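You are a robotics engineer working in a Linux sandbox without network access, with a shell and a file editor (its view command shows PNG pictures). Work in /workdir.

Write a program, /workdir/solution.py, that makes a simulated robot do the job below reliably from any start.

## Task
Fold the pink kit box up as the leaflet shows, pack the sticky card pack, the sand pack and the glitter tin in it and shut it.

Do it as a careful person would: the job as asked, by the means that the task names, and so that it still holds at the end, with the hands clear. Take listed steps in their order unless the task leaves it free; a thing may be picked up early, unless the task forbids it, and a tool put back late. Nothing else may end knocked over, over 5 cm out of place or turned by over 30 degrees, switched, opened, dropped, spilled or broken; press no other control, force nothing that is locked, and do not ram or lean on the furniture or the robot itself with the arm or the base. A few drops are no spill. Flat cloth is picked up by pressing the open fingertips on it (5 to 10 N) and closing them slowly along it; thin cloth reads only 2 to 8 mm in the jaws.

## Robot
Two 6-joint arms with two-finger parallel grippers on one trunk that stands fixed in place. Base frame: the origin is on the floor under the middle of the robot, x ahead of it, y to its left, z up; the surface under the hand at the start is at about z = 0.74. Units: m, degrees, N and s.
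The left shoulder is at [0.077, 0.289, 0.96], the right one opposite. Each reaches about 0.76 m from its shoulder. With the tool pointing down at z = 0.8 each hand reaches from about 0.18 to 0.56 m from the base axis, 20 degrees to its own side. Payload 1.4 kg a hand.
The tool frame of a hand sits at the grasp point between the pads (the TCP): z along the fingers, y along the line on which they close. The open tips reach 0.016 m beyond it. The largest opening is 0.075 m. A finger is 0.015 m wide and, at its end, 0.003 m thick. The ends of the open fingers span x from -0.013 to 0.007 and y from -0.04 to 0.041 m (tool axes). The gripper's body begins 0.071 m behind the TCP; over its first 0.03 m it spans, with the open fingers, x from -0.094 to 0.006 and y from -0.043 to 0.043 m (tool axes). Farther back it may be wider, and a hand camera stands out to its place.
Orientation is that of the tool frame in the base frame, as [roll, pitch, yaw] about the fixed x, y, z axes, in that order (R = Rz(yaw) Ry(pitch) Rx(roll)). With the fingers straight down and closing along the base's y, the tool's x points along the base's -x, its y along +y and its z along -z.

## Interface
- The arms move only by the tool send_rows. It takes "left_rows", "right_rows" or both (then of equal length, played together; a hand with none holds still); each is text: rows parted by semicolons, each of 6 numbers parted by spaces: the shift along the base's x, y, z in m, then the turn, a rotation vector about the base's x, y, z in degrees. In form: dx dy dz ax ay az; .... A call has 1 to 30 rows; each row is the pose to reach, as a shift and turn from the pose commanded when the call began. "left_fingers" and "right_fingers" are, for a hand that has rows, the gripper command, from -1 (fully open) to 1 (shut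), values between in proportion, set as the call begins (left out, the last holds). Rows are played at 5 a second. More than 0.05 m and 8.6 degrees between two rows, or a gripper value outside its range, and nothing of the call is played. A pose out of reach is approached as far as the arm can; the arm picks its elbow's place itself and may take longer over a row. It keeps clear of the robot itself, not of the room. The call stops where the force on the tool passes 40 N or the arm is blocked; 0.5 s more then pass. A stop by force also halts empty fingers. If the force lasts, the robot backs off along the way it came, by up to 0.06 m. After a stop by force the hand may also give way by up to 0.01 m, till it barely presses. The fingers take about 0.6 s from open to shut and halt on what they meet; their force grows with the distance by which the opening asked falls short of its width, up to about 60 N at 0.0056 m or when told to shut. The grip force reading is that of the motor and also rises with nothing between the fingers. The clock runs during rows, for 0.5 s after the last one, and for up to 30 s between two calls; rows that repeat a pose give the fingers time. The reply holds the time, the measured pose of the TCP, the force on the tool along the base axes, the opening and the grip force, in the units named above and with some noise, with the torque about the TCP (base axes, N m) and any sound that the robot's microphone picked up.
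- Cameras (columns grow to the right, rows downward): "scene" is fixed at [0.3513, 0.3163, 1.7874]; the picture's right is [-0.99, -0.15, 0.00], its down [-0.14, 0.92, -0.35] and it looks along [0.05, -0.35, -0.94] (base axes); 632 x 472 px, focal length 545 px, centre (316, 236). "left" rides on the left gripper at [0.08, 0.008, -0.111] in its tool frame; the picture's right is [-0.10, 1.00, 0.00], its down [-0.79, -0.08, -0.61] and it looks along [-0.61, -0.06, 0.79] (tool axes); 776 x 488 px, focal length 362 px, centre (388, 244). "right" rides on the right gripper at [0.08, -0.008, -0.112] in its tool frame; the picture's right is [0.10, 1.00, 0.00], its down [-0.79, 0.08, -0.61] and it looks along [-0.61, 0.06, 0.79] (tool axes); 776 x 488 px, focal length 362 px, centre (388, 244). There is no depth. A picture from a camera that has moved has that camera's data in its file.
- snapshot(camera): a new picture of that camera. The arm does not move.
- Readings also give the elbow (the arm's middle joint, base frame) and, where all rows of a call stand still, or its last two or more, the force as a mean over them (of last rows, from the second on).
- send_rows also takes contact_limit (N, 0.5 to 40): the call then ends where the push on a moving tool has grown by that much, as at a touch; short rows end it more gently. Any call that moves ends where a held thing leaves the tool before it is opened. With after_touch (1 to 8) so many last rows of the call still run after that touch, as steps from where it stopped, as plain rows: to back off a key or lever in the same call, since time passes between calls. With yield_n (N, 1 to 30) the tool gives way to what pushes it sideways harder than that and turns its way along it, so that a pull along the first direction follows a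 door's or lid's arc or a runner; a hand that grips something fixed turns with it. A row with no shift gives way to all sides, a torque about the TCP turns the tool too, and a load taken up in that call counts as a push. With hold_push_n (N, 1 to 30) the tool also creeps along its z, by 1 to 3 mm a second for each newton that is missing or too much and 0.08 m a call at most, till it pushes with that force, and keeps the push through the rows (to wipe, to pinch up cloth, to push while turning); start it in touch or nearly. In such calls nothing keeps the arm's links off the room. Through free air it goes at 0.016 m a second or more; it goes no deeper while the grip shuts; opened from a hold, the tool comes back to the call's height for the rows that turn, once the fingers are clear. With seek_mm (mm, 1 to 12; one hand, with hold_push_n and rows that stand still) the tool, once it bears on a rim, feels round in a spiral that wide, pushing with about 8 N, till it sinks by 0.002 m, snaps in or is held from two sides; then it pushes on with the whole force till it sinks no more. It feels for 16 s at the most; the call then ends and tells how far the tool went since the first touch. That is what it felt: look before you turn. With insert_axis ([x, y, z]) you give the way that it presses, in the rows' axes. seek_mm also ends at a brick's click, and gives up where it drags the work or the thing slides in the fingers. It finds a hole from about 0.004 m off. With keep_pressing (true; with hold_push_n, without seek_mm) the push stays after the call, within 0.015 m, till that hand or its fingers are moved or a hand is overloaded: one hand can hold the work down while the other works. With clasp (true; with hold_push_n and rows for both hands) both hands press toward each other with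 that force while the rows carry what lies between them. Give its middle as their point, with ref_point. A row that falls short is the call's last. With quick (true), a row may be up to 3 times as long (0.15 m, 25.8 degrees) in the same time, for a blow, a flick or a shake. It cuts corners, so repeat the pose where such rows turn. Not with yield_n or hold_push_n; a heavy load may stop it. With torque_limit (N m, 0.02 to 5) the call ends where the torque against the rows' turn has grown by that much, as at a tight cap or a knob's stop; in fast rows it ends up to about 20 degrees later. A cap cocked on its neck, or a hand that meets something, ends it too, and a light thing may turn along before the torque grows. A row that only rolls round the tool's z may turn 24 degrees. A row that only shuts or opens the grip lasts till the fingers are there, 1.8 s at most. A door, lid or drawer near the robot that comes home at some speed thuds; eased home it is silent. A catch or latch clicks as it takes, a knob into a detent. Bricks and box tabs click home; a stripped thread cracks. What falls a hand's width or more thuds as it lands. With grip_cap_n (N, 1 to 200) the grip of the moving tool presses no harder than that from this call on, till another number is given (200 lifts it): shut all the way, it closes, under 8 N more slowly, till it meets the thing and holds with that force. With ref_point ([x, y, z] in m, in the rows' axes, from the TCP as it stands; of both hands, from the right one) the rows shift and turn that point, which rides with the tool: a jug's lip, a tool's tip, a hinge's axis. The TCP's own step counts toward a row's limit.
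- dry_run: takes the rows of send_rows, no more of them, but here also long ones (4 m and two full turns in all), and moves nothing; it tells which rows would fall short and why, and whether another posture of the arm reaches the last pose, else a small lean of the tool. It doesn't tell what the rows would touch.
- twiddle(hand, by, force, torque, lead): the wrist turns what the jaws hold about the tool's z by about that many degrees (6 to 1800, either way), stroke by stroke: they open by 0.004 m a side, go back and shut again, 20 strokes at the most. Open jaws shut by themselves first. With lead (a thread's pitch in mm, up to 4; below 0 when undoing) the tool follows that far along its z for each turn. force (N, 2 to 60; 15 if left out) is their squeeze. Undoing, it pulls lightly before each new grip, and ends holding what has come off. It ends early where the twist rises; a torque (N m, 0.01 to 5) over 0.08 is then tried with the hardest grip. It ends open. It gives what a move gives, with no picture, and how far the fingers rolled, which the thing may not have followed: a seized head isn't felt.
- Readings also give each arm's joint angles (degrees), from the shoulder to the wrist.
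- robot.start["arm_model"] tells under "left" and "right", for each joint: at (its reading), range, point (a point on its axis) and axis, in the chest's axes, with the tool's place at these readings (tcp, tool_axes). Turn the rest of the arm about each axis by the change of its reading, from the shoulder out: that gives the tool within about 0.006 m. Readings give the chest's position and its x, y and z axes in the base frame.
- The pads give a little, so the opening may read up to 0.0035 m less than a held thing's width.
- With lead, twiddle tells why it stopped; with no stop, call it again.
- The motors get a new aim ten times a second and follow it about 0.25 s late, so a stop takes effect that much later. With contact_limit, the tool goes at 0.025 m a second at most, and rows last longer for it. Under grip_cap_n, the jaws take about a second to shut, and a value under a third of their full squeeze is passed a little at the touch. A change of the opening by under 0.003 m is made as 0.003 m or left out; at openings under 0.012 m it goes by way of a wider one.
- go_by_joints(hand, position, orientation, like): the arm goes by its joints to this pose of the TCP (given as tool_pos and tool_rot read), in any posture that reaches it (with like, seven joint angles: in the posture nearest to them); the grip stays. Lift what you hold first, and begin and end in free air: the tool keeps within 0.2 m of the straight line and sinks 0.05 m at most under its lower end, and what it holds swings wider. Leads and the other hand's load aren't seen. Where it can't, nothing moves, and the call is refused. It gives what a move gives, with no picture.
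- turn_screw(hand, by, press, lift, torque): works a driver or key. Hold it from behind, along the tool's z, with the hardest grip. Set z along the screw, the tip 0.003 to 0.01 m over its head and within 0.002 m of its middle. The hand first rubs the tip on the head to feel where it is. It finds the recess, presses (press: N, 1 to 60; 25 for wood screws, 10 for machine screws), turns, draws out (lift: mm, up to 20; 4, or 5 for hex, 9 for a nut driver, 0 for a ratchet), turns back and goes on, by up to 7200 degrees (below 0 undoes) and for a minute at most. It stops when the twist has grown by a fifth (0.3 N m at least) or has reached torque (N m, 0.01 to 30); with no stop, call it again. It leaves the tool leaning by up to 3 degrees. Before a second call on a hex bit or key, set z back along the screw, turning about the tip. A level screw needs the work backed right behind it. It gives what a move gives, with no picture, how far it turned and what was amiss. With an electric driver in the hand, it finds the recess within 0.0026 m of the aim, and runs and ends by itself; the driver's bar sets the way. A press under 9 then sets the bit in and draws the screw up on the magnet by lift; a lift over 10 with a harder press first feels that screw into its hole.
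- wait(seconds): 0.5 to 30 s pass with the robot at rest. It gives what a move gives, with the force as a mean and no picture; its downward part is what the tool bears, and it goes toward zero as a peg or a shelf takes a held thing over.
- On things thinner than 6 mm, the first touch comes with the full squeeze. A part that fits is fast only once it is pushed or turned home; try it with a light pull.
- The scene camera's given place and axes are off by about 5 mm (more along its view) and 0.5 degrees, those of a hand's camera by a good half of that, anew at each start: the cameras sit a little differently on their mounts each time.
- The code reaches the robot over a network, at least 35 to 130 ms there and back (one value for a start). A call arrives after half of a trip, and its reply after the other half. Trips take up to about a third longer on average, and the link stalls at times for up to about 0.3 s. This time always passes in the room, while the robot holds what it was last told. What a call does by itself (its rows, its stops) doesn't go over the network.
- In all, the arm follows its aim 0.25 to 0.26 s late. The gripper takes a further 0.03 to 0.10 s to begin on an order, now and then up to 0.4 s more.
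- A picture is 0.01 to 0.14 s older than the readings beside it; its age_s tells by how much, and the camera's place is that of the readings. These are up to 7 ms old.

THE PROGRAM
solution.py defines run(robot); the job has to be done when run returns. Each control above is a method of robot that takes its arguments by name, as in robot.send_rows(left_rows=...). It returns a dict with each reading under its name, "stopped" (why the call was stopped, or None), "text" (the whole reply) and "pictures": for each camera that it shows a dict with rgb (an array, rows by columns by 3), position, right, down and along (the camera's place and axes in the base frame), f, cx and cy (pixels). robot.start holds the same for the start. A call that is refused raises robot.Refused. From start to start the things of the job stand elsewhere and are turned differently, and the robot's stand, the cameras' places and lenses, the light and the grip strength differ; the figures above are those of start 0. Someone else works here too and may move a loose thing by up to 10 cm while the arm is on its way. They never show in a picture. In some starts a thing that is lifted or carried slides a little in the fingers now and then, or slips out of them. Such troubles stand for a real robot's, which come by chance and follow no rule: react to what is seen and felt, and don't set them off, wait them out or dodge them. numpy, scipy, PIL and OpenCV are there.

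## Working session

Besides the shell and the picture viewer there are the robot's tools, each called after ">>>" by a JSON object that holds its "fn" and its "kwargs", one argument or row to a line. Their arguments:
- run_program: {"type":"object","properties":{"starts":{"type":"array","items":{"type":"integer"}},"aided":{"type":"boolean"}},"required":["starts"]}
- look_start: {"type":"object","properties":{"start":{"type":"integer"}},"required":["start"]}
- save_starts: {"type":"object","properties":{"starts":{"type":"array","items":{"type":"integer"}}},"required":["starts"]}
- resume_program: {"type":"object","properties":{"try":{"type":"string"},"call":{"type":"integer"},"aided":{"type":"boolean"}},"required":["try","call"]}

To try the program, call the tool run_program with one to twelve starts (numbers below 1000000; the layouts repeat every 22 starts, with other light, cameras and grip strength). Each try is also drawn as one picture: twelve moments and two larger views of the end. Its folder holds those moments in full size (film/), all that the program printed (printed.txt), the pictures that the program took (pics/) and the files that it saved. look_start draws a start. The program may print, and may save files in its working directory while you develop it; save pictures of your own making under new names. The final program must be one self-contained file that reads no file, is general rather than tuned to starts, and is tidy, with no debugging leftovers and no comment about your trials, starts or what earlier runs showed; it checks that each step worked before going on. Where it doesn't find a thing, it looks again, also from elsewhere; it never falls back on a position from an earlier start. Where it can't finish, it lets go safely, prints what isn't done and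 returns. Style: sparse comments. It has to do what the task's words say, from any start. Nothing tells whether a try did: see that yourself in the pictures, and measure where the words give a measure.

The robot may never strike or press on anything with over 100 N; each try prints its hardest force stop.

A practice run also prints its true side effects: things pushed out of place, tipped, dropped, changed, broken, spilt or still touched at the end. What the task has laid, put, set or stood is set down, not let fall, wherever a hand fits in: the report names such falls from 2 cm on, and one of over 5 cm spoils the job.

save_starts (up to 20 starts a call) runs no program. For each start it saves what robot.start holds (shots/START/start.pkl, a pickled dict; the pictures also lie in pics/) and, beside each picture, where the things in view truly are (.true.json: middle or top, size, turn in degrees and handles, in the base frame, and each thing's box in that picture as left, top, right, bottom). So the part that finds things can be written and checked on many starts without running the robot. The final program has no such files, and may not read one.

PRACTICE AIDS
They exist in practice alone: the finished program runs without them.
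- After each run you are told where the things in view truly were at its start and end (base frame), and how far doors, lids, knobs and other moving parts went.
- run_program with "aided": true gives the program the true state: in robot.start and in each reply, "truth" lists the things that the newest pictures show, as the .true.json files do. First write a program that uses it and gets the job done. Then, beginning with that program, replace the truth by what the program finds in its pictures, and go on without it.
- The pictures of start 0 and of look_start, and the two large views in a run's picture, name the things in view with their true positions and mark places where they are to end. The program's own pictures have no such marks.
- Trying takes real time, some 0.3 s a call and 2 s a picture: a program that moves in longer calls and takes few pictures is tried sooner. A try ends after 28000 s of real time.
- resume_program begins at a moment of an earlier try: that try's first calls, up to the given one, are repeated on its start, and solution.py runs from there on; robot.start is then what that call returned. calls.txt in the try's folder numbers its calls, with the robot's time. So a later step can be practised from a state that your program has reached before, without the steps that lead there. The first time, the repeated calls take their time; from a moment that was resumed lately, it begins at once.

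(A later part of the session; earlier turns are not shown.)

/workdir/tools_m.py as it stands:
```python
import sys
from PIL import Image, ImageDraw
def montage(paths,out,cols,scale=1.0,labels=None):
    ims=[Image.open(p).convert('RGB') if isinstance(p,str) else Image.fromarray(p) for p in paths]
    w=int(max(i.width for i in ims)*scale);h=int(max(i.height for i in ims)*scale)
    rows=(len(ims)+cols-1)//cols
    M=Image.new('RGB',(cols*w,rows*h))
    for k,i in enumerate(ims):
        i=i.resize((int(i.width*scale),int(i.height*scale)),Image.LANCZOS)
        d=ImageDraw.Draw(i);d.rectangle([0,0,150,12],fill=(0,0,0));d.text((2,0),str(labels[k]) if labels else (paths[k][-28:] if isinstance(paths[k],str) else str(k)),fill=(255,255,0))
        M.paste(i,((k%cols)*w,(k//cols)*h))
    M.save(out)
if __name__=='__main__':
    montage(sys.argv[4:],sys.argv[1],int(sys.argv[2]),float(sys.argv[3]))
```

```bash
cd /workdir; ls -R runs | head -80; cut -c1-700 runs/003_start0/printed.txt | head -150; cat runs/003_start0/calls.txt | cut -c1-200
```

```text
runs:
003_start0

runs/003_start0:
calls.txt
film
film.png
pics
printed.txt
solution.py

runs/003_start0/film:
00_0s.png
01_0s.png
02_0s.png
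03_3s.png
04_3s.png
05_3s.png
06_3s.png
07_3s.png
08_3s.png
09_6s.png
10_6s.png
11_6s.png

runs/003_start0/pics:
000_left.json
000_left.png
000_right.json
000_right.png
000_scene.json
000_scene.png
003_scene.json
003_scene.png
005_left.json
005_left.png
007_left.json
007_left.png
009_left.json
009_left.png
011_left.json
011_left.png
013_left.json
013_left.png
015_left.json
015_left.png
017_left.json
017_left.png
020_right.json
020_right.png
022_right.json
022_right.png
024_right.json
024_right.png
026_right.json
026_right.png
/workdir/runs/003_start0 ['.link', 'solution.py', 'printed.txt', 'pics'] solution.py True
['Refused', '__class__', '__delattr__', '__dict__', '__dir__', '__doc__', '__eq__', '__firstlineno__', '__format__', '__ge__', '__getattr__', '__getattribute__', '__getstate__', '__gt__', '__hash__', '__init__', '__init_subclass__', '__le__', '__lt__', '__module__', '__ne__', '__new__', '__reduce__', '__reduce_ex__', '__repr__', '__setattr__', '__sizeof__', '__static_attributes__', '__str__', '__subclasshook__', '__weakref__', '_answer', '_n', 'start']
time: 1.4
left_tool_pos: [0.3144, 0.1134, 0.9531]
left_tool_rot: [-179.2, 0.2, 179.4]
left_contact_force: [-1.6, 0.8, -0.8]
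left_moment: [0.03, -0.01, -0.02]
left_finger_gap: 0.075
left_gripper_force: 0.1
left_joint angles: [31.8, 17.2, 0.0, 90.8, 71.4, 89.5, 31.3]
left_elbow: [0.143, 0.248, 1.2118]
right_tool_pos: [0.3023, -0.4508, 0.9785]
right_tool_rot: [-179.6, 0.3, 178.1]
right_contact_force: [2.2, -1.9, -0.1]
right_moment: [-0.04, -0.05, -0.05]
right_finger_gap: 0.075
right_gripper_force: 0.0
right_joint angles: [-27.9, 10.9, 0.0, 92.8, 75.8, 90.3, -25.9]
right_elbow: [0.122, -0.333, 1.2189]
chest position: [0.0, -0.0001, 0.9601]
chest axes: [[1.0, -0.0001, 0.0], [0.0001, 1.0, 0.0], [0.0, 0.0, 1.0]]
time: 2.9
left_tool_pos: [0.3025, 0.4508, 0.9789]
left_tool_rot: [179.6, 0.3, -178.2]
left_contact_force: [4.3, 2.2, 1.2]
left_moment: [0.06, -0.03, 0.05]
left_finger_gap: 0.075
left_gripper_force: 0.0
left_joint angles: [-27.9, 11.0, 0.0, 92.7, 75.9, 90.2, -26.1]
left_elbow: [0.122, 0.3331, 1.2191]
right_tool_pos: [0.301, -0.4514, 0.9792]
right_tool_rot: [-179.8, 0.1, 179.6]
right_contact_force: [4.1, -2.9, 0.7]
right_moment: [-0.06, 0.0, -0.03]
right_finger_gap: 0.075
right_gripper_force: 0.2
right_joint angles: [-28.0, 10.9, 0.0, 92.8, 76.1, 90.1, -27.5]
right_elbow: [0.122, -0.333, 1.2189]
chest position: [0.0, -0.0001, 0.9601]
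chest axes: [[1.0, 0.0001, 0.0], [-0.0001, 1.0, 0.0], [0.0, 0.0, 1.0]]
refused it found no way there; nothing moved
refused it found no way there; nothing moved
refused it found no way there; nothing moved
refused it found no way there; nothing moved
refused it found no way there; nothing moved
refused it found no way there; nothing moved
refused it found no way there; nothing moved
time: 4.4
left_tool_pos: [0.301, 0.4515, 0.9791]
left_tool_rot: [179.7, 0.0, -179.5]
left_contact_force: [2.6, 2.1, 0.2]
left_moment: [0.07, -0.03, 0.04]
left_finger_gap: 0.075
left_gripper_force: 0.1
left_joint angles: [-27.9, 11.0, 0.0, 92.7, 76.2, 90.2, -27.4]
left_elbow: [0.122, 0.3331, 1.2191]
right_tool_pos: [0.3008, -0.4516, 0.9792]
right_tool_rot: [-179.8, 0.1, 179.5]
right_contact_force: [4.0, -2.5, 1.3]
right_moment: [-0.06, -0.03, -0.07]
right_finger_gap: 0.075
right_gripper_force: 0.1
right_joint angles: [-28.0, 10.8, 0.0, 92.9, 76.1, 90.1, -27.6]
right_elbow: [0.122, -0.333, 1.2189]
chest position: [0.0, -0.0001, 0.9601]
chest axes: [[1.0, 0.0, 0.0], [0.0, 1.0, 0.0], [0.0, 0.0, 1.0]]
refused it found no way there; nothing moved
refused it found no way there; nothing moved
refused it found no way there; nothing moved
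dict_keys(['stopped', 'text', 'taken', 'truth', 'pictures']) taken
dict_keys(['stopped', 'text', 'time', 'left_tool_pos', 'left_tool_rot', 'left_contact_force', 'left_moment', 'left_finger_gap', 'left_gripper_force', 'left_joint angles', 'left_elbow', 'right_tool_pos', 'right_tool_rot', 'right_contact_force', 'right_moment', 'right_finger_gap', 'right_gripper_force', 'right_joint angles', 'right_elbow', "right joints allow a turn about the tool's z of", 'chest position', 'chest axes', 'truth', 'pictures']) time: 5.9
left_tool_pos: [0.301, 0.4515, 0.9792]
left_tool_rot: [179.7, 0.0, -179.5]
left_contact_force: [2.8, 2.1, -0.2]
left_moment: [0.08, -0.01, 0.02]
left_finger_gap: 0.075
left_gripper_force: 0.1
left_joint angles: [-27.9, 11.0, 0.0, 92.7, 76.2, 90.2, -27.4]
left_elbow: [0.122, 0.3331, 1.2191]
right_tool_pos: [0.281, -0.4503, 1.0006]
right_tool_rot: [-179.9, -0.2, 179.3]
right_contact_force: [-1.0, 2.5, -3.1]
right_moment: [-0.03, -0.01, -0.1]
right_finger_gap: 0.0
right_gripper_force: 44.2
right_joint angles: [-29.5, 7.4, 0.0, 92.1, 80.6, 90.2, -28.9]
right_elbow: [0.1069, -0.3268, 1.222]
right joints allow a turn about the tool's z of: [160.0, -90.0]
chest position: [0.0, -0.0001, 0.9601]
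chest axes: [[1.0, 0.0, 0.0], [0.0, 1.0, 0.0], [0.0, 0.0, 1.0]] dict_keys([])
[{'name': 'pink kit box', 'centre': [0.51, -0.084, 0.741], 'size': [0.153, 0.138, 0.003], 'yaw': -17.0, 'tilt': 0, 'foot_top_z': [0.74, 0.743]}, {'name': 'sticky card pack', 'centre': [0.283, -0.243, 0.748], 'size': [0.076, 0.052, 0.016], 'yaw': 75.0, 'tilt': 0, 'foot_top_z': [0.74, 0.756]}, {'name': 'pink kit box inside', 'top': [0.51, -0.083, 0.743], 'size': [0.126, 0.101], 'yaw': -17.0}, {'name': 'sand pack', 'centre': [0.356, 0.245, 0.749], 'size': [0.088, 0.04, 0.018], 'yaw': -153.0, 'tilt': 0, 'foot_top_z': [0.74, 0.758]}, {'name': 'glitter tin', 'centre': [0.323, 0.147, 0.749], 'size': [0.037, 0.037, 0.019], 'yaw': -90.0, 'tilt': 0, 'foot_top_z': [0.74, 0.759]}, {'name': 'pink kit box
{'stopped': None, 'text': 'right hand would fall short: row 1 (row 1: joint 4 at its end (1 is at the shoulder); short by 0.112 m and 0.0 degrees; no clear posture reaches the last pose from here; it does with the tool turned by [0.0, -15.0, 0.0] degrees about the base axes)', 'right hand would fall short': 'row 1 (row 1: joint 4 at its end (1 is at the shoulder); short by 0.112 m and 0.0 degrees; no clear posture reaches the last pose from here; it does with the tool turned by [0.0, -15.0, 0.0] degrees about the base axes)', 'truth': [{'name': 'pink kit box', 'centre': [0.51, -0.084, 0.741], 'size': [0.153, 0.138, 0.003], 'yaw': -17.0, 'tilt': 0, 'foot_top_z': [0.74, 0.743]}, {'name': 'stic
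1 1.4 s go_by_joints
2 2.9 s go_by_joints
3 2.9 s snapshot
4 3.0 s snapshot
5 3.1 s snapshot
6 3.2 s snapshot
7 3.3 s snapshot
8 3.4 s snapshot
9 3.5 s snapshot
10 3.6 s snapshot
11 4.4 s go_by_joints
12 4.5 s snapshot
13 4.6 s snapshot
14 4.7 s snapshot
15 5.9 s send_rows
16 6.0 s snapshot
17 6.0 s dry_run
```

```bash
cd /workdir; python3 - <<'E'
import pickle,numpy as np
np.set_printoptions(precision=4,suppress=True,linewidth=200)
from scipy.spatial.transform import Rotation as Rot
for s in range(22):
    d=pickle.load(open(f'shots/{s}/start.pkl','rb'))
    print(s,d['chest position'],d['left_tool_pos'],d['left_tool_rot'],d['right_tool_pos'],d['right_tool_rot'],d['arm_model']['left']['point'][0],d['pictures']['left']['f'],d['pictures']['right']['f'],d['pictures']['left']['rgb'].shape,d['pictures']['scene']['f'],d['pictures']['scene']['position'],d['pictures']['scene']['rgb'].shape)
# zero config
for s in [0,1,4]:
  d=pickle.load(open(f'shots/{s}/start.pkl','rb'))
  for h in ['left','right']:
    m=d['arm_model'][h]
    pts=np.array(m['point']);ax=np.array(m['axis']);tcp=np.array(m['tcp']);A=np.array(m['tool_axes'])
    q0=np.array([0,0,0,90,0,90,0.])
    R=np.eye(3);t=np.zeros(3);P=[];X=[]
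    for i in range(7):
        P.append(R@pts[i]+t);X.append(R@ax[i])
        Ri=Rot.from_rotvec(ax[i]*np.radians(q0[i]-m['at'][i])).as_matrix()
        t=t+R@(pts[i]-Ri@pts[i]);R=R@Ri
    print(s,h);print(np.c_[P,X]);print(R@tcp+t);print(R@A.T)
    p=d['pictures'][h];Rt=Rot.from_euler('xyz',d[h+'_tool_rot'],degrees=True).as_matrix()
    print('cam',Rt.T@(p['position']-d[h+'_tool_pos']),Rt.T@p['right'],Rt.T@p['down'],Rt.T@p['along'])
E
```

```text
0 [0.0, -0.0001, 0.9601] [0.3144, 0.1137, 0.9531] [-179.3, 0.2, 179.4] [0.3104, -0.1231, 0.953] [179.4, 0.1, -179.5] [0.06, 0.3, -0.0409] 362.1 362.1 (488, 776, 3) 545.4 [0.3513 0.3163 1.7874] (472, 632, 3)
1 [-0.0001, 0.0001, 0.9599] [0.3104, 0.123, 1.0058] [-179.4, 0.1, 179.5] [0.3559, -0.1726, 0.953] [179.4, 0.4, -179.5] [0.06, 0.3, -0.0409] 362.1 362.1 (488, 776, 3) 568.9 [ 0.1963 -0.2379  2.1298] (472, 632, 3)
2 [0.0001, -0.0001, 0.9601] [0.3002, 0.1497, 0.9885] [-180.0, 0.5, 179.4] [0.3219, -0.0933, 0.9529] [179.9, 0.4, -179.5] [0.06, 0.3, -0.0409] 362.1 362.1 (488, 776, 3) 539.9 [ 0.1455 -0.1474  1.7694] (472, 632, 3)
3 [-0.0001, -0.0001, 0.9599] [0.3439, 0.1986, 0.9526] [179.6, 0.5, 179.5] [0.3532, -0.1776, 0.9529] [179.5, 0.2, -179.5] [0.06, 0.3, -0.0409] 362.1 362.1 (488, 776, 3) 465.6 [0.2056 0.2885 1.796 ] (472, 632, 3)
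4 [-0.0001, 0.0, 0.96] [0.2534, 0.4695, 0.9801] [179.7, -0.3, -179.4] [0.3207, -0.0934, 0.9533] [179.5, 0.1, -179.4] [0.06, 0.3, -0.0409] 362.1 362.1 (488, 776, 3) 380.8 [ 0.4207 -0.3427  1.8565] (472, 632, 3)
5 [0.0, 0.0, 0.9598] [0.3304, 0.2187, 0.9523] [-179.9, 0.4, 179.5] [0.2713, -0.0302, 0.9901] [179.5, 0.0, -179.6] [0.06, 0.3, -0.0409] 362.1 362.1 (488, 776, 3) 515.2 [ 0.2202 -0.1996  1.818 ] (472, 632, 3)
6 [0.0001, -0.0001, 0.96] [0.3401, 0.5101, 0.9524] [179.4, 0.2, -179.5] [0.2952, -0.1561, 1.0121] [179.5, 0.2, -179.6] [0.06, 0.3, -0.0409] 362.1 362.1 (488, 776, 3) 508.5 [0.3455 0.0337 1.8694] (472, 632, 3)
7 [0.0002, 0.0, 0.96] [0.355, 0.4886, 0.9524] [179.4, 0.3, -179.4] [0.3326, -0.2137, 0.9526] [179.6, 0.3, -179.6] [0.06, 0.3, -0.0409] 362.1 362.1 (488, 776, 3) 474.5 [0.4042 0.2927 1.8307] (472, 632, 3)
8 [-0.0001, 0.0, 0.9601] [0.3403, 0.2022, 0.9775] [-179.9, 0.5, 179.5] [0.3605, -0.4741, 0.9508] [-179.4, 0.2, 179.4] [0.06, 0.3, -0.0409] 362.1 362.1 (488, 776, 3) 530.1 [ 0.32   -0.0386  1.9212] (472, 632, 3)
9 [0.0002, 0.0, 0.96] [0.2843, 0.1754, 1.0271] [-179.4, 0.2, 179.5] [0.2729, -0.0277, 0.953] [179.7, 0.4, -179.6] [0.06, 0.3, -0.0409] 362.1 362.1 (488, 776, 3) 648.4 [ 0.1449 -0.1521  2.1691] (472, 632, 3)
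10 [-0.0001, -0.0, 0.9599] [0.3425, 0.2006, 0.9527] [179.9, 0.6, 179.5] [0.3209, -0.0966, 0.9767] [179.8, 0.4, -179.4] [0.06, 0.3, -0.0409] 362.1 362.1 (488, 776, 3) 499.3 [0.1741 0.1529 1.7996] (472, 632, 3)
11 [0.0, 0.0, 0.9599] [0.3281, 0.0719, 0.9528] [179.9, 0.6, 179.5] [0.3552, -0.2365, 0.9529] [179.6, 0.3, -179.4] [0.06, 0.3, -0.0409] 362.1 362.1 (488, 776, 3) 494.7 [0.3128 0.1048 1.8639] (472, 632, 3)
12 [0.0001, -0.0, 0.9599] [0.2742, 0.016, 0.9517] [-179.9, 0.6, 179.4] [0.3013, -0.256, 0.9796] [179.6, 0.3, -179.4] [0.06, 0.3, -0.0409] 362.1 362.1 (488, 776, 3) 648.4 [ 0.2377 -0.4356  2.1183] (472, 632, 3)
13 [0.0, -0.0, 0.96] [0.2823, 0.4279, 0.9944] [179.6, -0.4, -179.5] [0.3174, -0.2354, 0.9956] [179.5, 0.3, -179.5] [0.06, 0.3, -0.0409] 362.1 362.1 (488, 776, 3) 574.0 [0.2952 0.3293 1.7933] (472, 632, 3)
14 [0.0002, -0.0001, 0.96] [0.2377, 0.4842, 0.99] [179.7, -0.4, -179.5] [0.3125, -0.1203, 0.9884] [179.8, 0.4, -179.5] [0.06, 0.3, -0.0409] 362.1 362.1 (488, 776, 3) 313.1 [ 0.3837 -0.139   1.8263] (472, 632, 3)
15 [-0.0001, 0.0001, 0.9599] [0.2751, 0.5779, 0.9525] [179.3, -0.1, -179.5] [0.2725, -0.0333, 0.9533] [179.8, 0.4, -179.4] [0.06, 0.3, -0.0409] 362.1 362.1 (488, 776, 3) 505.6 [0.1882 0.3252 1.7669] (472, 632, 3)
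16 [0.0001, 0.0001, 0.9601] [0.2925, 0.1643, 1.0139] [179.8, 0.4, 179.5] [0.2721, -0.0415, 0.9512] [179.9, 0.6, -179.4] [0.06, 0.3, -0.0409] 362.1 362.1 (488, 776, 3) 377.1 [0.3116 0.0131 1.7764] (472, 632, 3)
17 [-0.0001, 0.0001, 0.9602] [0.2678, 0.0501, 0.9749] [-179.3, -0.1, 179.5] [0.3415, -0.1995, 0.9528] [179.6, 0.3, -179.4] [0.06, 0.3, -0.0409] 362.1 362.1 (488, 776, 3) 559.7 [-0.041  -0.6895  1.4525] (472, 632, 3)
18 [-0.0001, -0.0002, 0.96] [0.3132, 0.1166, 0.9823] [-179.4, 0.2, 179.5] [0.2662, -0.0713, 1.0154] [180.0, 0.7, -179.6] [0.06, 0.3, -0.0409] 362.1 362.1 (488, 776, 3) 648.4 [ 0.0592 -0.1551  2.0749] (472, 632, 3)
19 [0.0, 0.0002, 0.9601] [0.3317, 0.2185, 0.9528] [179.6, 0.6, 179.5] [0.3217, -0.094, 0.9526] [179.9, 0.5, -179.4] [0.06, 0.3, -0.0409] 362.1 362.1 (488, 776, 3) 513.2 [ 0.3692 -0.111   1.8069] (472, 632, 3)
20 [-0.0, -0.0002, 0.9597] [0.3099, 0.13, 0.9526] [179.9, 0.6, 179.4] [0.3557, -0.1727, 0.9529] [179.5, 0.3, -179.4] [0.06, 0.3, -0.0409] 362.1 362.1 (488, 776, 3) 608.5 [0.2282 0.0724 1.7564] (472, 632, 3)
21 [-0.0, 0.0001, 0.9601] [0.3273, 0.0774, 0.9527] [179.9, 0.6, 179.4] [0.2893, -0.27, 1.0159] [179.7, 0.3, -179.6] [0.06, 0.3, -0.0409] 362.1 362.1 (488, 776, 3) 494.6 [ 0.1802 -0.2708  1.8136] (472, 632, 3)
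0 left
[[ 0.06    0.3    -0.0409  0.      0.     -1.    ]
 [ 0.08    0.2999 -0.      0.      1.      0.    ]
 [ 0.08    0.2999 -0.      0.      0.      0.    ]
 [ 0.08    0.3     0.264   0.      1.     -0.    ]
 [ 0.325   0.3     0.324   0.      1.     -0.    ]
 [ 0.399   0.3     0.3635  0.      0.0001  1.    ]
 [ 0.4343  0.3     0.3239 -1.      0.     -0.    ]]
[0.5653 0.3    0.28  ]
[[ 0.      0.0001  1.    ]
 [-0.0001  1.     -0.    ]
 [-1.0001 -0.      0.    ]]
cam [ 0.0808  0.0076 -0.1119] [-0.0971  0.9953 -0.0004] [-0.7872 -0.0772 -0.6118] [-0.6089 -0.059   0.791 ]
0 right
[[ 0.06   -0.3    -0.0409  0.      0.      1.    ]
 [ 0.08   -0.3    -0.     -0.0001  1.      0.    ]
 [ 0.08   -0.3    -0.      0.      0.      0.    ]
 [ 0.08   -0.3     0.264  -0.0001  1.     -0.    ]
 [ 0.325  -0.2999  0.324  -0.0001  1.     -0.    ]
 [ 0.399  -0.3     0.3634 -0.0001 -0.     -1.    ]
 [ 0.4343 -0.3     0.3239  1.      0.0002 -0.0001]]
[ 0.5654 -0.3     0.28  ]
[[-0.0001 -0.0002  1.    ]
 [ 0.0001  1.      0.0002]
 [-1.      0.0001 -0.0001]]
cam [ 0.0809 -0.0069 -0.1121] [ 0.0975  0.9952 -0.0002] [-0.7873  0.077  -0.6118] [-0.6087  0.0598  0.791 ]
1 left
[[ 0.06    0.3    -0.0409  0.      0.     -1.    ]
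 [ 0.08    0.3     0.     -0.      1.      0.    ]
 [ 0.08    0.3     0.      0.      0.      0.    ]
 [ 0.08    0.3     0.264  -0.      1.     -0.    ]
 [ 0.325   0.3     0.3239 -0.      1.     -0.    ]
 [ 0.399   0.3     0.3634  0.     -0.0001  1.    ]
 [ 0.4344  0.2999  0.3239 -1.     -0.0001  0.    ]]
[0.5653 0.3    0.28  ]
[[-0.0001 -0.0001  1.    ]
 [-0.      1.      0.0001]
 [-1.     -0.     -0.    ]]
cam [ 0.0798  0.0081 -0.1118] [-0.097   0.9952 -0.0001] [-0.7873 -0.0768 -0.6118] [-0.6088 -0.0593  0.791 ]
1 right
[[ 0.06   -0.3    -0.0409  0.      0.      1.    ]
 [ 0.08   -0.3     0.      0.0001  1.      0.    ]
 [ 0.08   -0.3     0.      0.      0.      0.    ]
 [ 0.08   -0.2999  0.264   0.0001  1.      0.    ]
 [ 0.325  -0.3     0.324   0.0001  1.      0.    ]
 [ 0.399  -0.3001  0.3635  0.0001 -0.     -1.    ]
 [ 0.4342 -0.3     0.324   1.     -0.0001  0.0001]]
[ 0.5652 -0.3     0.28  ]
[[ 0.0001  0.      1.    ]
 [-0.      1.     -0.0001]
 [-1.     -0.0001  0.0001]]
cam [ 0.0801 -0.0087 -0.112 ] [0.0988 0.9951 0.0006] [-0.7873  0.0786 -0.6117] [-0.6087  0.0601  0.791 ]
4 left
[[ 0.06    0.3    -0.0409  0.      0.     -1.    ]
 [ 0.08    0.3    -0.     -0.      1.      0.    ]
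 [ 0.08    0.3    -0.      0.      0.      0.    ]
 [ 0.08    0.3     0.264  -0.      1.      0.    ]
 [ 0.325   0.2999  0.324  -0.      1.      0.    ]
 [ 0.399   0.3     0.3635  0.0001  0.      1.    ]
 [ 0.4343  0.3     0.324  -1.     -0.0001  0.0001]]
[0.5652 0.3    0.28  ]
[[-0.0001 -0.      1.    ]
 [-0.0001  1.      0.0001]
 [-1.     -0.0001 -0.0001]]
cam [ 0.0804  0.0082 -0.1119] [-0.0974  0.9952  0.002 ] [-0.7873 -0.0758 -0.6118] [-0.6088 -0.0612  0.7909]
4 right
[[ 0.06   -0.3    -0.0409  0.      0.      1.    ]
 [ 0.08   -0.3     0.      0.0001  1.      0.    ]
 [ 0.08   -0.3     0.      0.      0.      0.    ]
 [ 0.08   -0.3     0.264   0.0001  1.      0.    ]
 [ 0.3249 -0.3     0.324   0.0001  1.     -0.    ]
 [ 0.3989 -0.3001  0.3635  0.0002 -0.     -1.0001]
 [ 0.4342 -0.3     0.3241  1.      0.0001  0.0001]]
[ 0.5653 -0.3     0.2801]
[[ 0.0001 -0.0001  1.    ]
 [-0.      1.      0.0001]
 [-1.0001 -0.      0.0001]]
cam [ 0.0803 -0.0068 -0.112 ] [0.0975 0.9953 0.0007] [-0.7874  0.0775 -0.6116] [-0.6087  0.059   0.7913]
```

```bash
cd /workdir; cat > kin.py <<'E'
import numpy as np
from scipy.spatial.transform import Rotation as Rot
SIDE={'left':1,'right':-1}
LIM=np.array([[-148,173],[-88,118],[2,175],[-88,88],[2,178],[-118,118.]])
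def Rz(a):
    a=np.radians(a);c,s=np.cos(a),np.sin(a);return np.array([[c,-s,0],[s,c,0],[0,0,1.]])
def Ry(a):
    a=np.radians(a);c,s=np.cos(a),np.sin(a);return np.array([[c,0,s],[0,1.,0],[-s,0,c]])
def Rx(a):
    a=np.radians(a);c,s=np.cos(a),np.sin(a);return np.array([[1.,0,0],[0,c,-s],[0,s,c]])
T0=np.array([[0,0,1.],[0,1,0],[-1,0,0]])
def fk(h,q,full=False):
    s=SIDE[h];b=np.array([.06,.3*s,.96])
    R=Rz(-s*q[0]);sh=b+R@[.02,0,0]
    R=R@Ry(q[1]);el=sh+R@[0,0,.264]
    R=R@Ry(q[2]-90);w1=el+R@[.245,0,.06]
    R=R@Ry(q[3]);w=w1+R@[.074,0,0];R5=R
    R=R@Rz(s*(q[4]-90))@Rx(-s*q[5])
    p=w+R@[.1663,0,-.044]
    if full: return p,R@T0,[sh,el,w1,w],R5
    return p,R@T0
def ik(h,p,R):
    s=SIDE[h];w=p-.1663*R[:,2]-.044*R[:,0]-[.06,.3*s,.96]
    yaw=np.degrees(np.arctan2(w[1],w[0]));B=Rz(yaw)
    z=B.T@R[:,2]
    th=np.degrees(np.arctan2(-z[2],z[0]));a=np.degrees(np.arcsin(np.clip(z[1],-1,1)))
    M=(B@Ry(th)@Rz(a)).T@R@T0.T
    roll=np.degrees(np.arctan2(M[2,1],M[1,1]))
    r=np.hypot(w[0],w[1])-.02-.074*np.cos(np.radians(th));u=w[2]+.074*np.sin(np.radians(th))
    L1,L2=.264,np.hypot(.245,.06);d=np.hypot(r,u)
    c=(d*d-L1*L1-L2*L2)/(2*L1*L2)
    if abs(c)>1: return None
    e=np.arccos(c)
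    q2=np.degrees(np.arctan2(r,u)-np.arctan2(L2*np.sin(e),L1+L2*np.cos(e)))
    q4=np.degrees(e+np.arctan2(.06,.245))
    return np.array([-s*yaw,q2,q4,th-q2-q4+90,90+s*a,-s*roll])
def margin(h,p,R):
    q=ik(h,np.asarray(p,float),R)
    if q is None: return -99
    return min(np.min(q-LIM[:,0]),np.min(LIM[:,1]-q),q[2]-20)
DOWN=np.diag([-1.,1,-1])
if __name__=='__main__':
    import pickle
    np.set_printoptions(precision=4,suppress=True,linewidth=200)
    for s in [0,4]:
        d=pickle.load(open(f'shots/{s}/start.pkl','rb'))
        for h in SIDE:
            q=np.delete(d[h+'_joint angles'],2);p,R=fk(h,q)
            Rr=Rot.from_euler('xyz',d[h+'_tool_rot'],degrees=True).as_matrix()
            print(p-d[h+'_tool_pos'],np.degrees(Rot.from_matrix(R@Rr.T).as_rotvec()),ik(h,p,R)-q)
    q=np.array([20,30,70,20,50,40.]);print(ik('left',*fk('left',q)),ik('right',*fk('right',q)))
    for p,a in [([0.45,0.0,1.0],0),([0.45,0.0,.9],15),([0.62,0.05,1.05],35),([0.62,0.05,1.05],60),([0.70,0.05,0.95],55),([0.70,-0.05,0.95],55),([0.70,0.05,0.87],45)]:
        for yaw in [0,-25]: print(p,a,yaw,ik('left',np.array(p),Rz(yaw)@Ry(-a)@DOWN))
E
python3 kin.py
```

```text
[ 0.0001 -0.0001 -0.    ] [-0.0394 -0.0525  0.0989] [ 0.  0.  0. -0.  0.  0.]
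[ 0.0002 -0.0003  0.0002] [-0.0525 -0.044   0.0006] [-0. -0.  0. -0.  0. -0.]
[-0.      0.0002 -0.0002] [-0.0287  0.0101  0.0005] [ 0. -0. -0.  0.  0.  0.]
[-0.0001 -0.0001  0.0003] [ 0.0544 -0.0123 -0.099 ] [ 0.  0.  0. -0.  0.  0.]
[20. 30. 70. 20. 50. 40.] [20. 30. 70. 20. 50. 40.]
[0.45, 0.0, 1.0] 0 0 None
[0.45, 0.0, 1.0] 0 -25 None
[0.45, 0.0, 0.9] 15 0 [37.607  50.8106 48.9512 68.2537 99.0875 36.6512]
[0.45, 0.0, 0.9] 15 -25 [37.5823 49.5327 51.4388 64.373  93.2321 12.1666]
[0.62, 0.05, 1.05] 35 0 None
[0.62, 0.05, 1.05] 35 -25 None
[0.62, 0.05, 1.05] 60 0 [ 29.7178  42.0347  48.8664  32.7142 115.424   15.9288]
[0.62, 0.05, 1.05] 60 -25 [23.8232 36.6524 58.7972 24.5557 88.9809 -0.5884]
[0.7, 0.05, 0.95] 55 0 None
[0.7, 0.05, 0.95] 55 -25 None
[0.7, -0.05, 0.95] 55 0 None
[0.7, -0.05, 0.95] 55 -25 None
[0.7, 0.05, 0.87] 45 0 None
[0.7, 0.05, 0.87] 45 -25 None
```

```bash
cd /workdir; cat > solution.py <<'E'
import numpy as np, os, sys
sys.path.insert(0,'/workdir')
from kin import *
def run(robot):
    def go(h,p,R):
        print(margin(h,p,R))
        try:
            r=robot.go_by_joints(hand=h,position=list(map(float,p)),orientation=list(map(float,Rot.from_matrix(R).as_euler('xyz',degrees=True))))
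            print(r[h+'_tool_pos'])
        except robot.Refused as e: print('refused',e)
    D=DOWN
    go('right',[0.3,-0.45,0.98],D)
    go('left',[0.3,0.45,0.98],D)
    robot.snapshot(camera='scene')
    for p,a,y in [([0.42,0.0,0.95],12,-20),([0.48,-0.05,0.87],15,-20),([0.52,0.1,0.88],10,-17),([0.62,0.05,1.05],60,-20),([0.68,0.1,0.97],65,-15),([0.66,0.02,0.95],70,-10),([0.68,0.05,0.90],65,-10)]:
        go('left',p,Rz(y)@Ry(-a)@D)
        robot.snapshot(camera='left')
    go('left',[0.45,0.25,0.98],Ry(-30)@D)
    go('left',[0.3,0.45,0.98],D)
    for p,a,y in [([0.45,-0.2,0.9],10,0),([0.62,-0.1,1.05],60,10),([0.68,-0.13,0.97],65,10),([0.68,-0.1,0.90],65,10)]:
        go('right',p,Rz(y)@Ry(-a)@D)
        r=robot.snapshot(camera='right')
E
```

```text
(no output)
```

>>> {"fn": "run_program", "kwargs": {
  "starts": [0]
}}

```text
start 0: the program ran to its end; ended at 16 s after 27 calls; force stops 0; side effects: none; picture: runs/004_start0/film.png
truly, at the start (base frame, m): pink kit box middle [0.51, -0.084, 0.741], turned -17.0 degrees; sticky card pack middle [0.283, -0.243, 0.748], turned 75.0 degrees; pink kit box inside top [0.51, -0.083, 0.743], turned -17.0 degrees; sand pack middle [0.356, 0.245, 0.749], turned -153.0 degrees; glitter tin middle [0.323, 0.147, 0.749], turned -90.0 degrees; pink kit box left front ear middle [0.387, -0.145, 0.741], turned to -0.0 degrees (shut 90.0, open 0.0); pink kit box left side middle [0.415, -0.055, 0.741], turned to -0.0 degrees (shut 90.0, open 0.0); pink kit box left back ear middle [0.443, 0.032, 0.741], turned to 0.0 degrees (shut 90.0, open 0.0); pink kit box left lid wing middle [0.479, 0.115, 0.741], turned to 0.0 degrees (shut 90.0, open 0.0); pink kit box front wall middle [0.482, -0.172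, 0.741], turned to -0.0 degrees (shut 90.0, open 0.0); pink kit box wall top middle [0.475, -0.197, 0.741], turned to -0.0 degrees (shut 90.0, open 0.0); pink kit box inner wall middle [0.467, -0.221, 0.741], turned to 0.0 degrees (shut 90.0, open 0.0); pink kit box back wall middle [0.537, 0.003, 0.741], turned to -0.0 degrees (shut 90.0, open 0.0); pink kit box lid middle [0.563, 0.086, 0.741], turned to 0.0 degrees (shut 90.0, open 0.0); pink kit box right front ear middle [0.576, -0.204, 0.741], turned to -0.0 degrees (shut 90.0, open 0.0); pink kit box lid flap middle [0.587, 0.164, 0.741], turned to 0.0 degrees (shut 90.0, open 0.0)
truly, at the end (base frame, m): pink kit box middle [0.51, -0.084, 0.741], turned -17.0 degrees; sticky card pack middle [0.283, -0.243, 0.748], turned 75.0 degrees; pink kit box inside top [0.51, -0.083, 0.743], turned -17.0 degrees; sand pack middle [0.356, 0.245, 0.749], turned -153.0 degrees; glitter tin middle [0.323, 0.147, 0.749], turned -90.0 degrees; pink kit box right side middle [0.604, -0.114, 0.741], turned to -0.0 degrees (shut 90.0, open 0.0); pink kit box right back ear middle [0.631, -0.027, 0.741], turned to 0.0 degrees (shut 90.0, open 0.0); pink kit box right front ear middle [0.576, -0.204, 0.741], turned to -0.0 degrees (shut 90.0, open 0.0); pink kit box right lid wing middle [0.649, 0.062, 0.741], turned to 0.0 degrees (shut 90.0, open 0.0); pink kit box back wall middle [0.537, 0.003, 0.741], turned to -0.0 degrees (shut 90.0, open 0.0); leaflet middle [0.9, -0.161, 0.873], turned -95.0 degrees; pink kit box front wall middle [0.482, -0.172, 0.741], turned to -0.0 degrees (shut 90.0, open 0.0); pink kit box lid middle [0.563, 0.086, 0.741], turned to 0.0 degrees (shut 90.0, open 0.0); pink kit box wall top middle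 [0.475, -0.197, 0.741], turned to -0.0 degrees (shut 90.0, open 0.0); pink kit box inner wall middle [0.467, -0.221, 0.741], turned to 0.0 degrees (shut 90.0, open 0.0); pink kit box left side middle [0.415, -0.055, 0.741], turned to -0.0 degrees (shut 90.0, open 0.0)
truly, parts that move: pink kit box left front ear turns from 90 (shut) to 0 (open) degrees: -0 at the start, -0 to -0 on the way, -0 at the end; pink kit box left side turns from 90 (shut) to 0 (open) degrees: -0 at the start, -0 to -0 on the way, -0 at the end; pink kit box left back ear turns from 90 (shut) to 0 (open) degrees: 0 at the start, 0 to 0 on the way, 0 at the end; pink kit box left lid wing turns from 90 (shut) to 0 (open) degrees: 0 at the start, 0 to 0 on the way, 0 at the end; pink kit box front wall turns from 90 (shut) to 0 (open) degrees: -0 at the start, -0 to -0 on the way, -0 at the end; pink kit box wall top turns from 90 (shut) to 0 (open) degrees: -0 at the start, -0 to -0 on the way, -0 at the end; pink kit box inner wall turns from 90 (shut) to 0 (open) degrees: 0 at the start, 0 to 0 on the way, 0 at the end; pink kit box back wall turns from 90 (shut) to 0 (open) degrees: -0 at the start, -0 to -0 on the way, -0 at the end
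11.561804281328989
[0.3025, -0.4504, 0.9783]
11.561804281328989
[0.3025, 0.4498, 0.9792]
9.756841921453201
[0.4201, -0.0025, 0.952]
-99
refused it found no way there; nothing moved
11.080561384937639
[0.5211, 0.1016, 0.8821]
38.55735559070439
[0.6115, 0.0514, 1.0385]
48.60618685156656
[0.6722, 0.1041, 0.9623]
51.217937978027564
[0.654, 0.016, 0.946]
47.41466622741446
[0.6814, 0.0529, 0.9046]
43.936091415484256
[0.4593, 0.252, 0.9816]
11.561804281328989
[0.3054, 0.4539, 0.9793]
31.114038289171404
[0.446, -0.2001, 0.9012]
45.998534207033686
[0.6111, -0.0991, 1.0425]
52.122790441165705
[0.6712, -0.1345, 0.9618]
56.143052918543134
[0.6739, -0.1006, 0.8946]
```

```bash
cd /workdir; ls runs/004_start0/pics/*.png; python3 tools_m.py tmp/m.png 3 0.8 $(ls runs/004_start0/pics/*.png | tail -12)
```

```text
runs/004_start0/pics/000_left.png
runs/004_start0/pics/000_right.png
runs/004_start0/pics/000_scene.png
runs/004_start0/pics/003_scene.png
runs/004_start0/pics/005_left.png
runs/004_start0/pics/007_left.png
runs/004_start0/pics/009_left.png
runs/004_start0/pics/011_left.png
runs/004_start0/pics/013_left.png
runs/004_start0/pics/016_left.png
runs/004_start0/pics/018_left.png
runs/004_start0/pics/022_right.png
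runs/004_start0/pics/025_right.png
runs/004_start0/pics/027_right.png
runs/004_start0/pics/029_right.png
```

View /workdir/tmp/m.png

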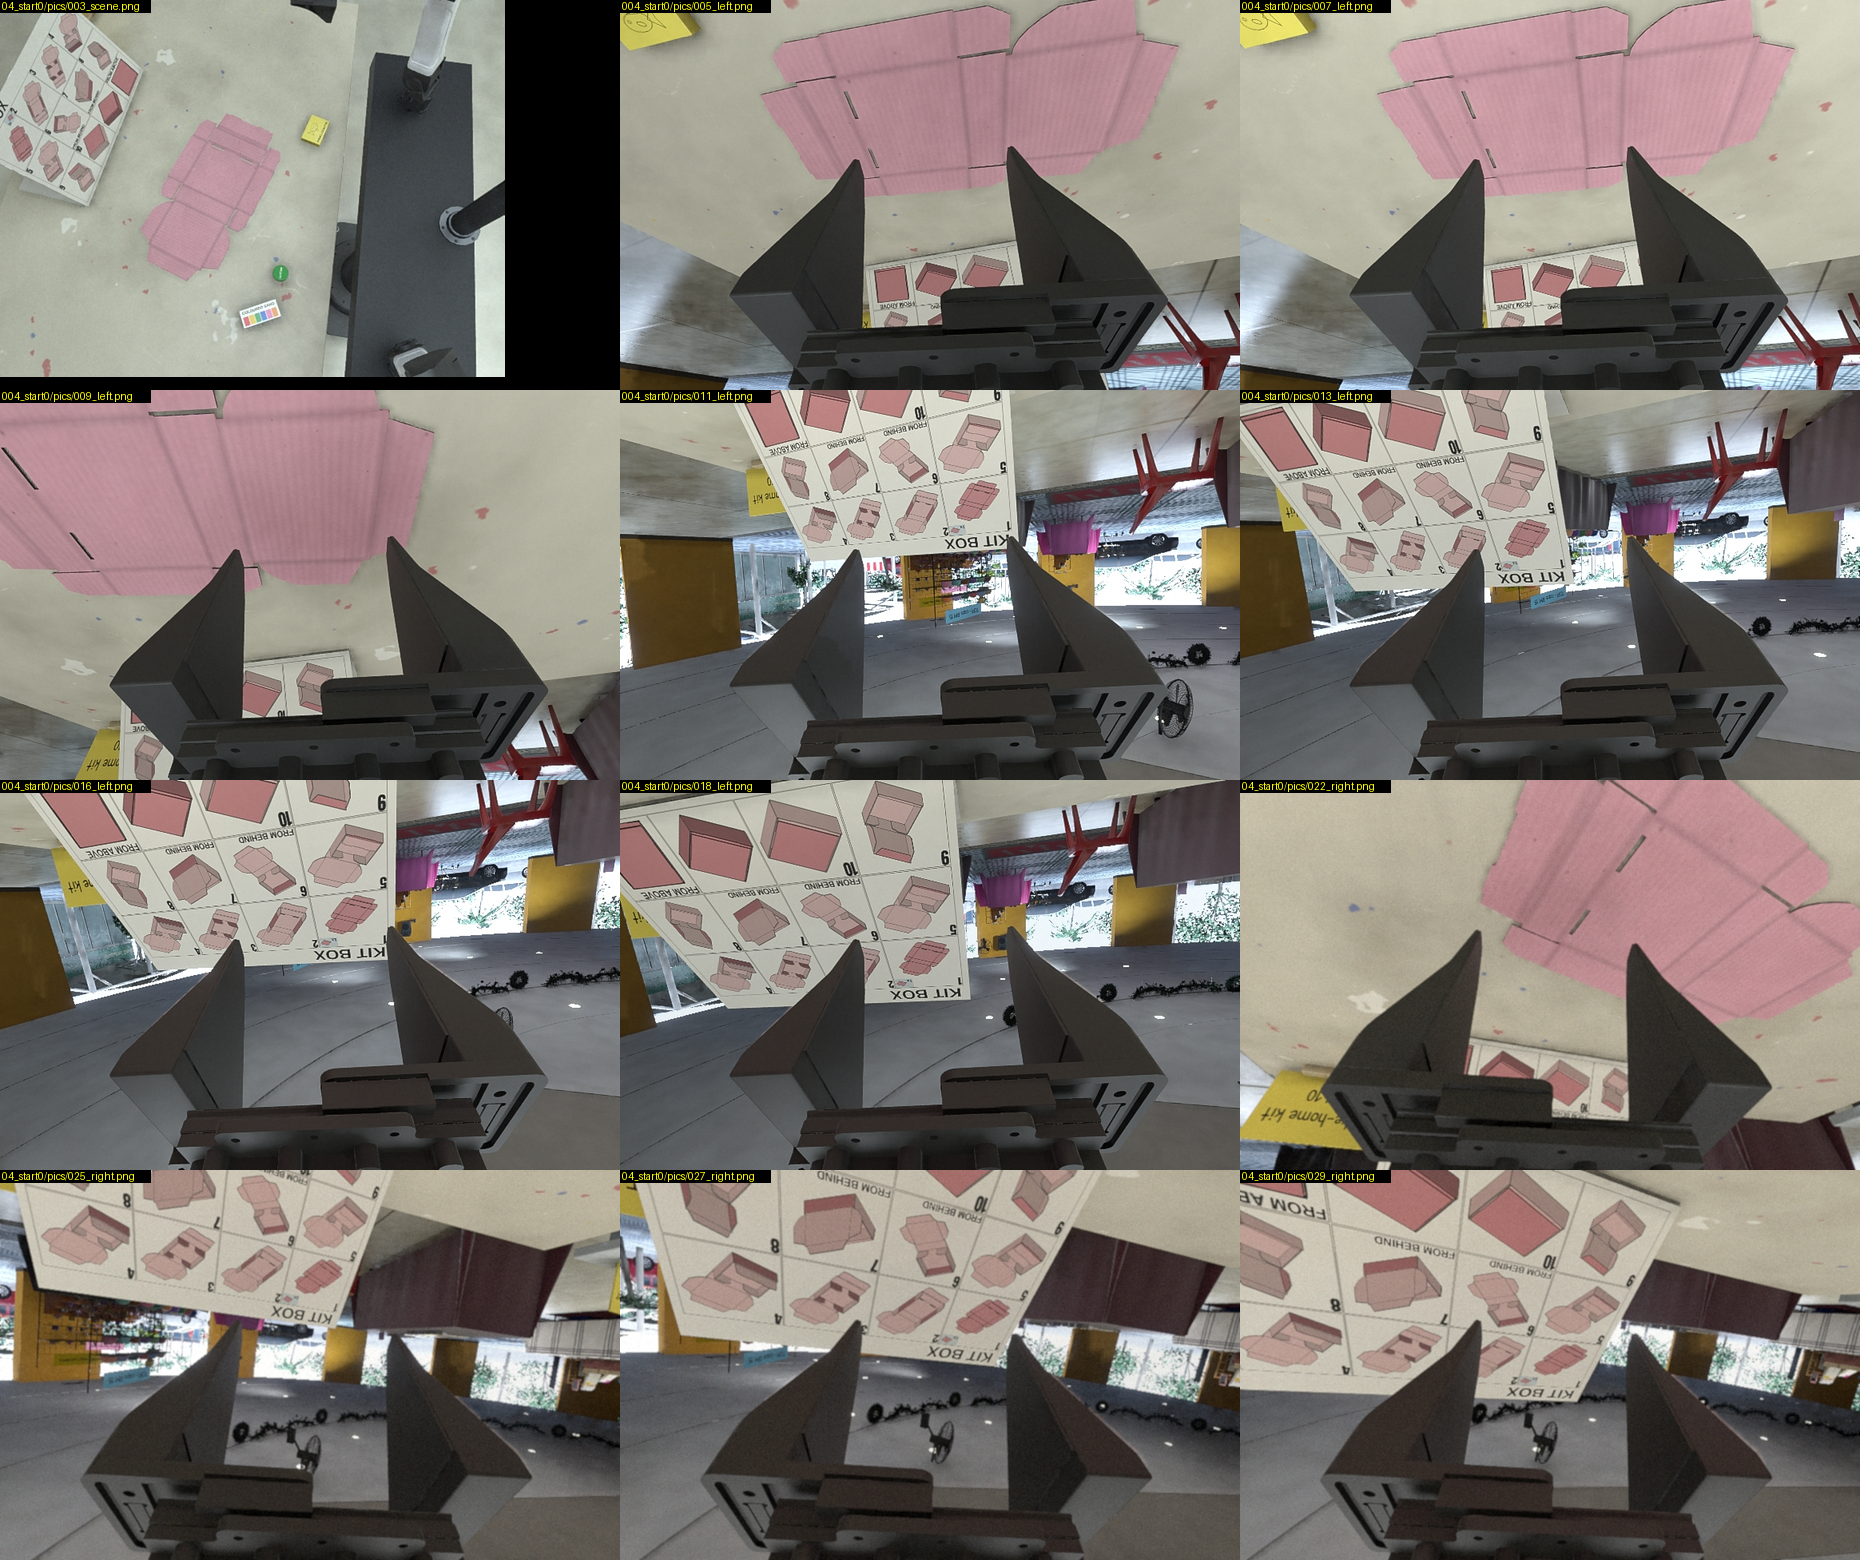

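```bash
cd /workdir; python3 - <<'E'
import cv2,numpy as np
a=cv2.imread('runs/004_start0/pics/018_left.png')[:300,:470]
b=cv2.imread('runs/004_start0/pics/027_right.png')[:260,:620]
a=cv2.resize(a[::-1,::-1],None,fx=3.6,fy=3.6,interpolation=cv2.INTER_CUBIC)
b=cv2.resize(b[::-1,::-1],None,fx=3,fy=3,interpolation=cv2.INTER_CUBIC)
cv2.imwrite('tmp/a.png',a);cv2.imwrite('tmp/b.png',b)
E
```

```text
(no output)
```

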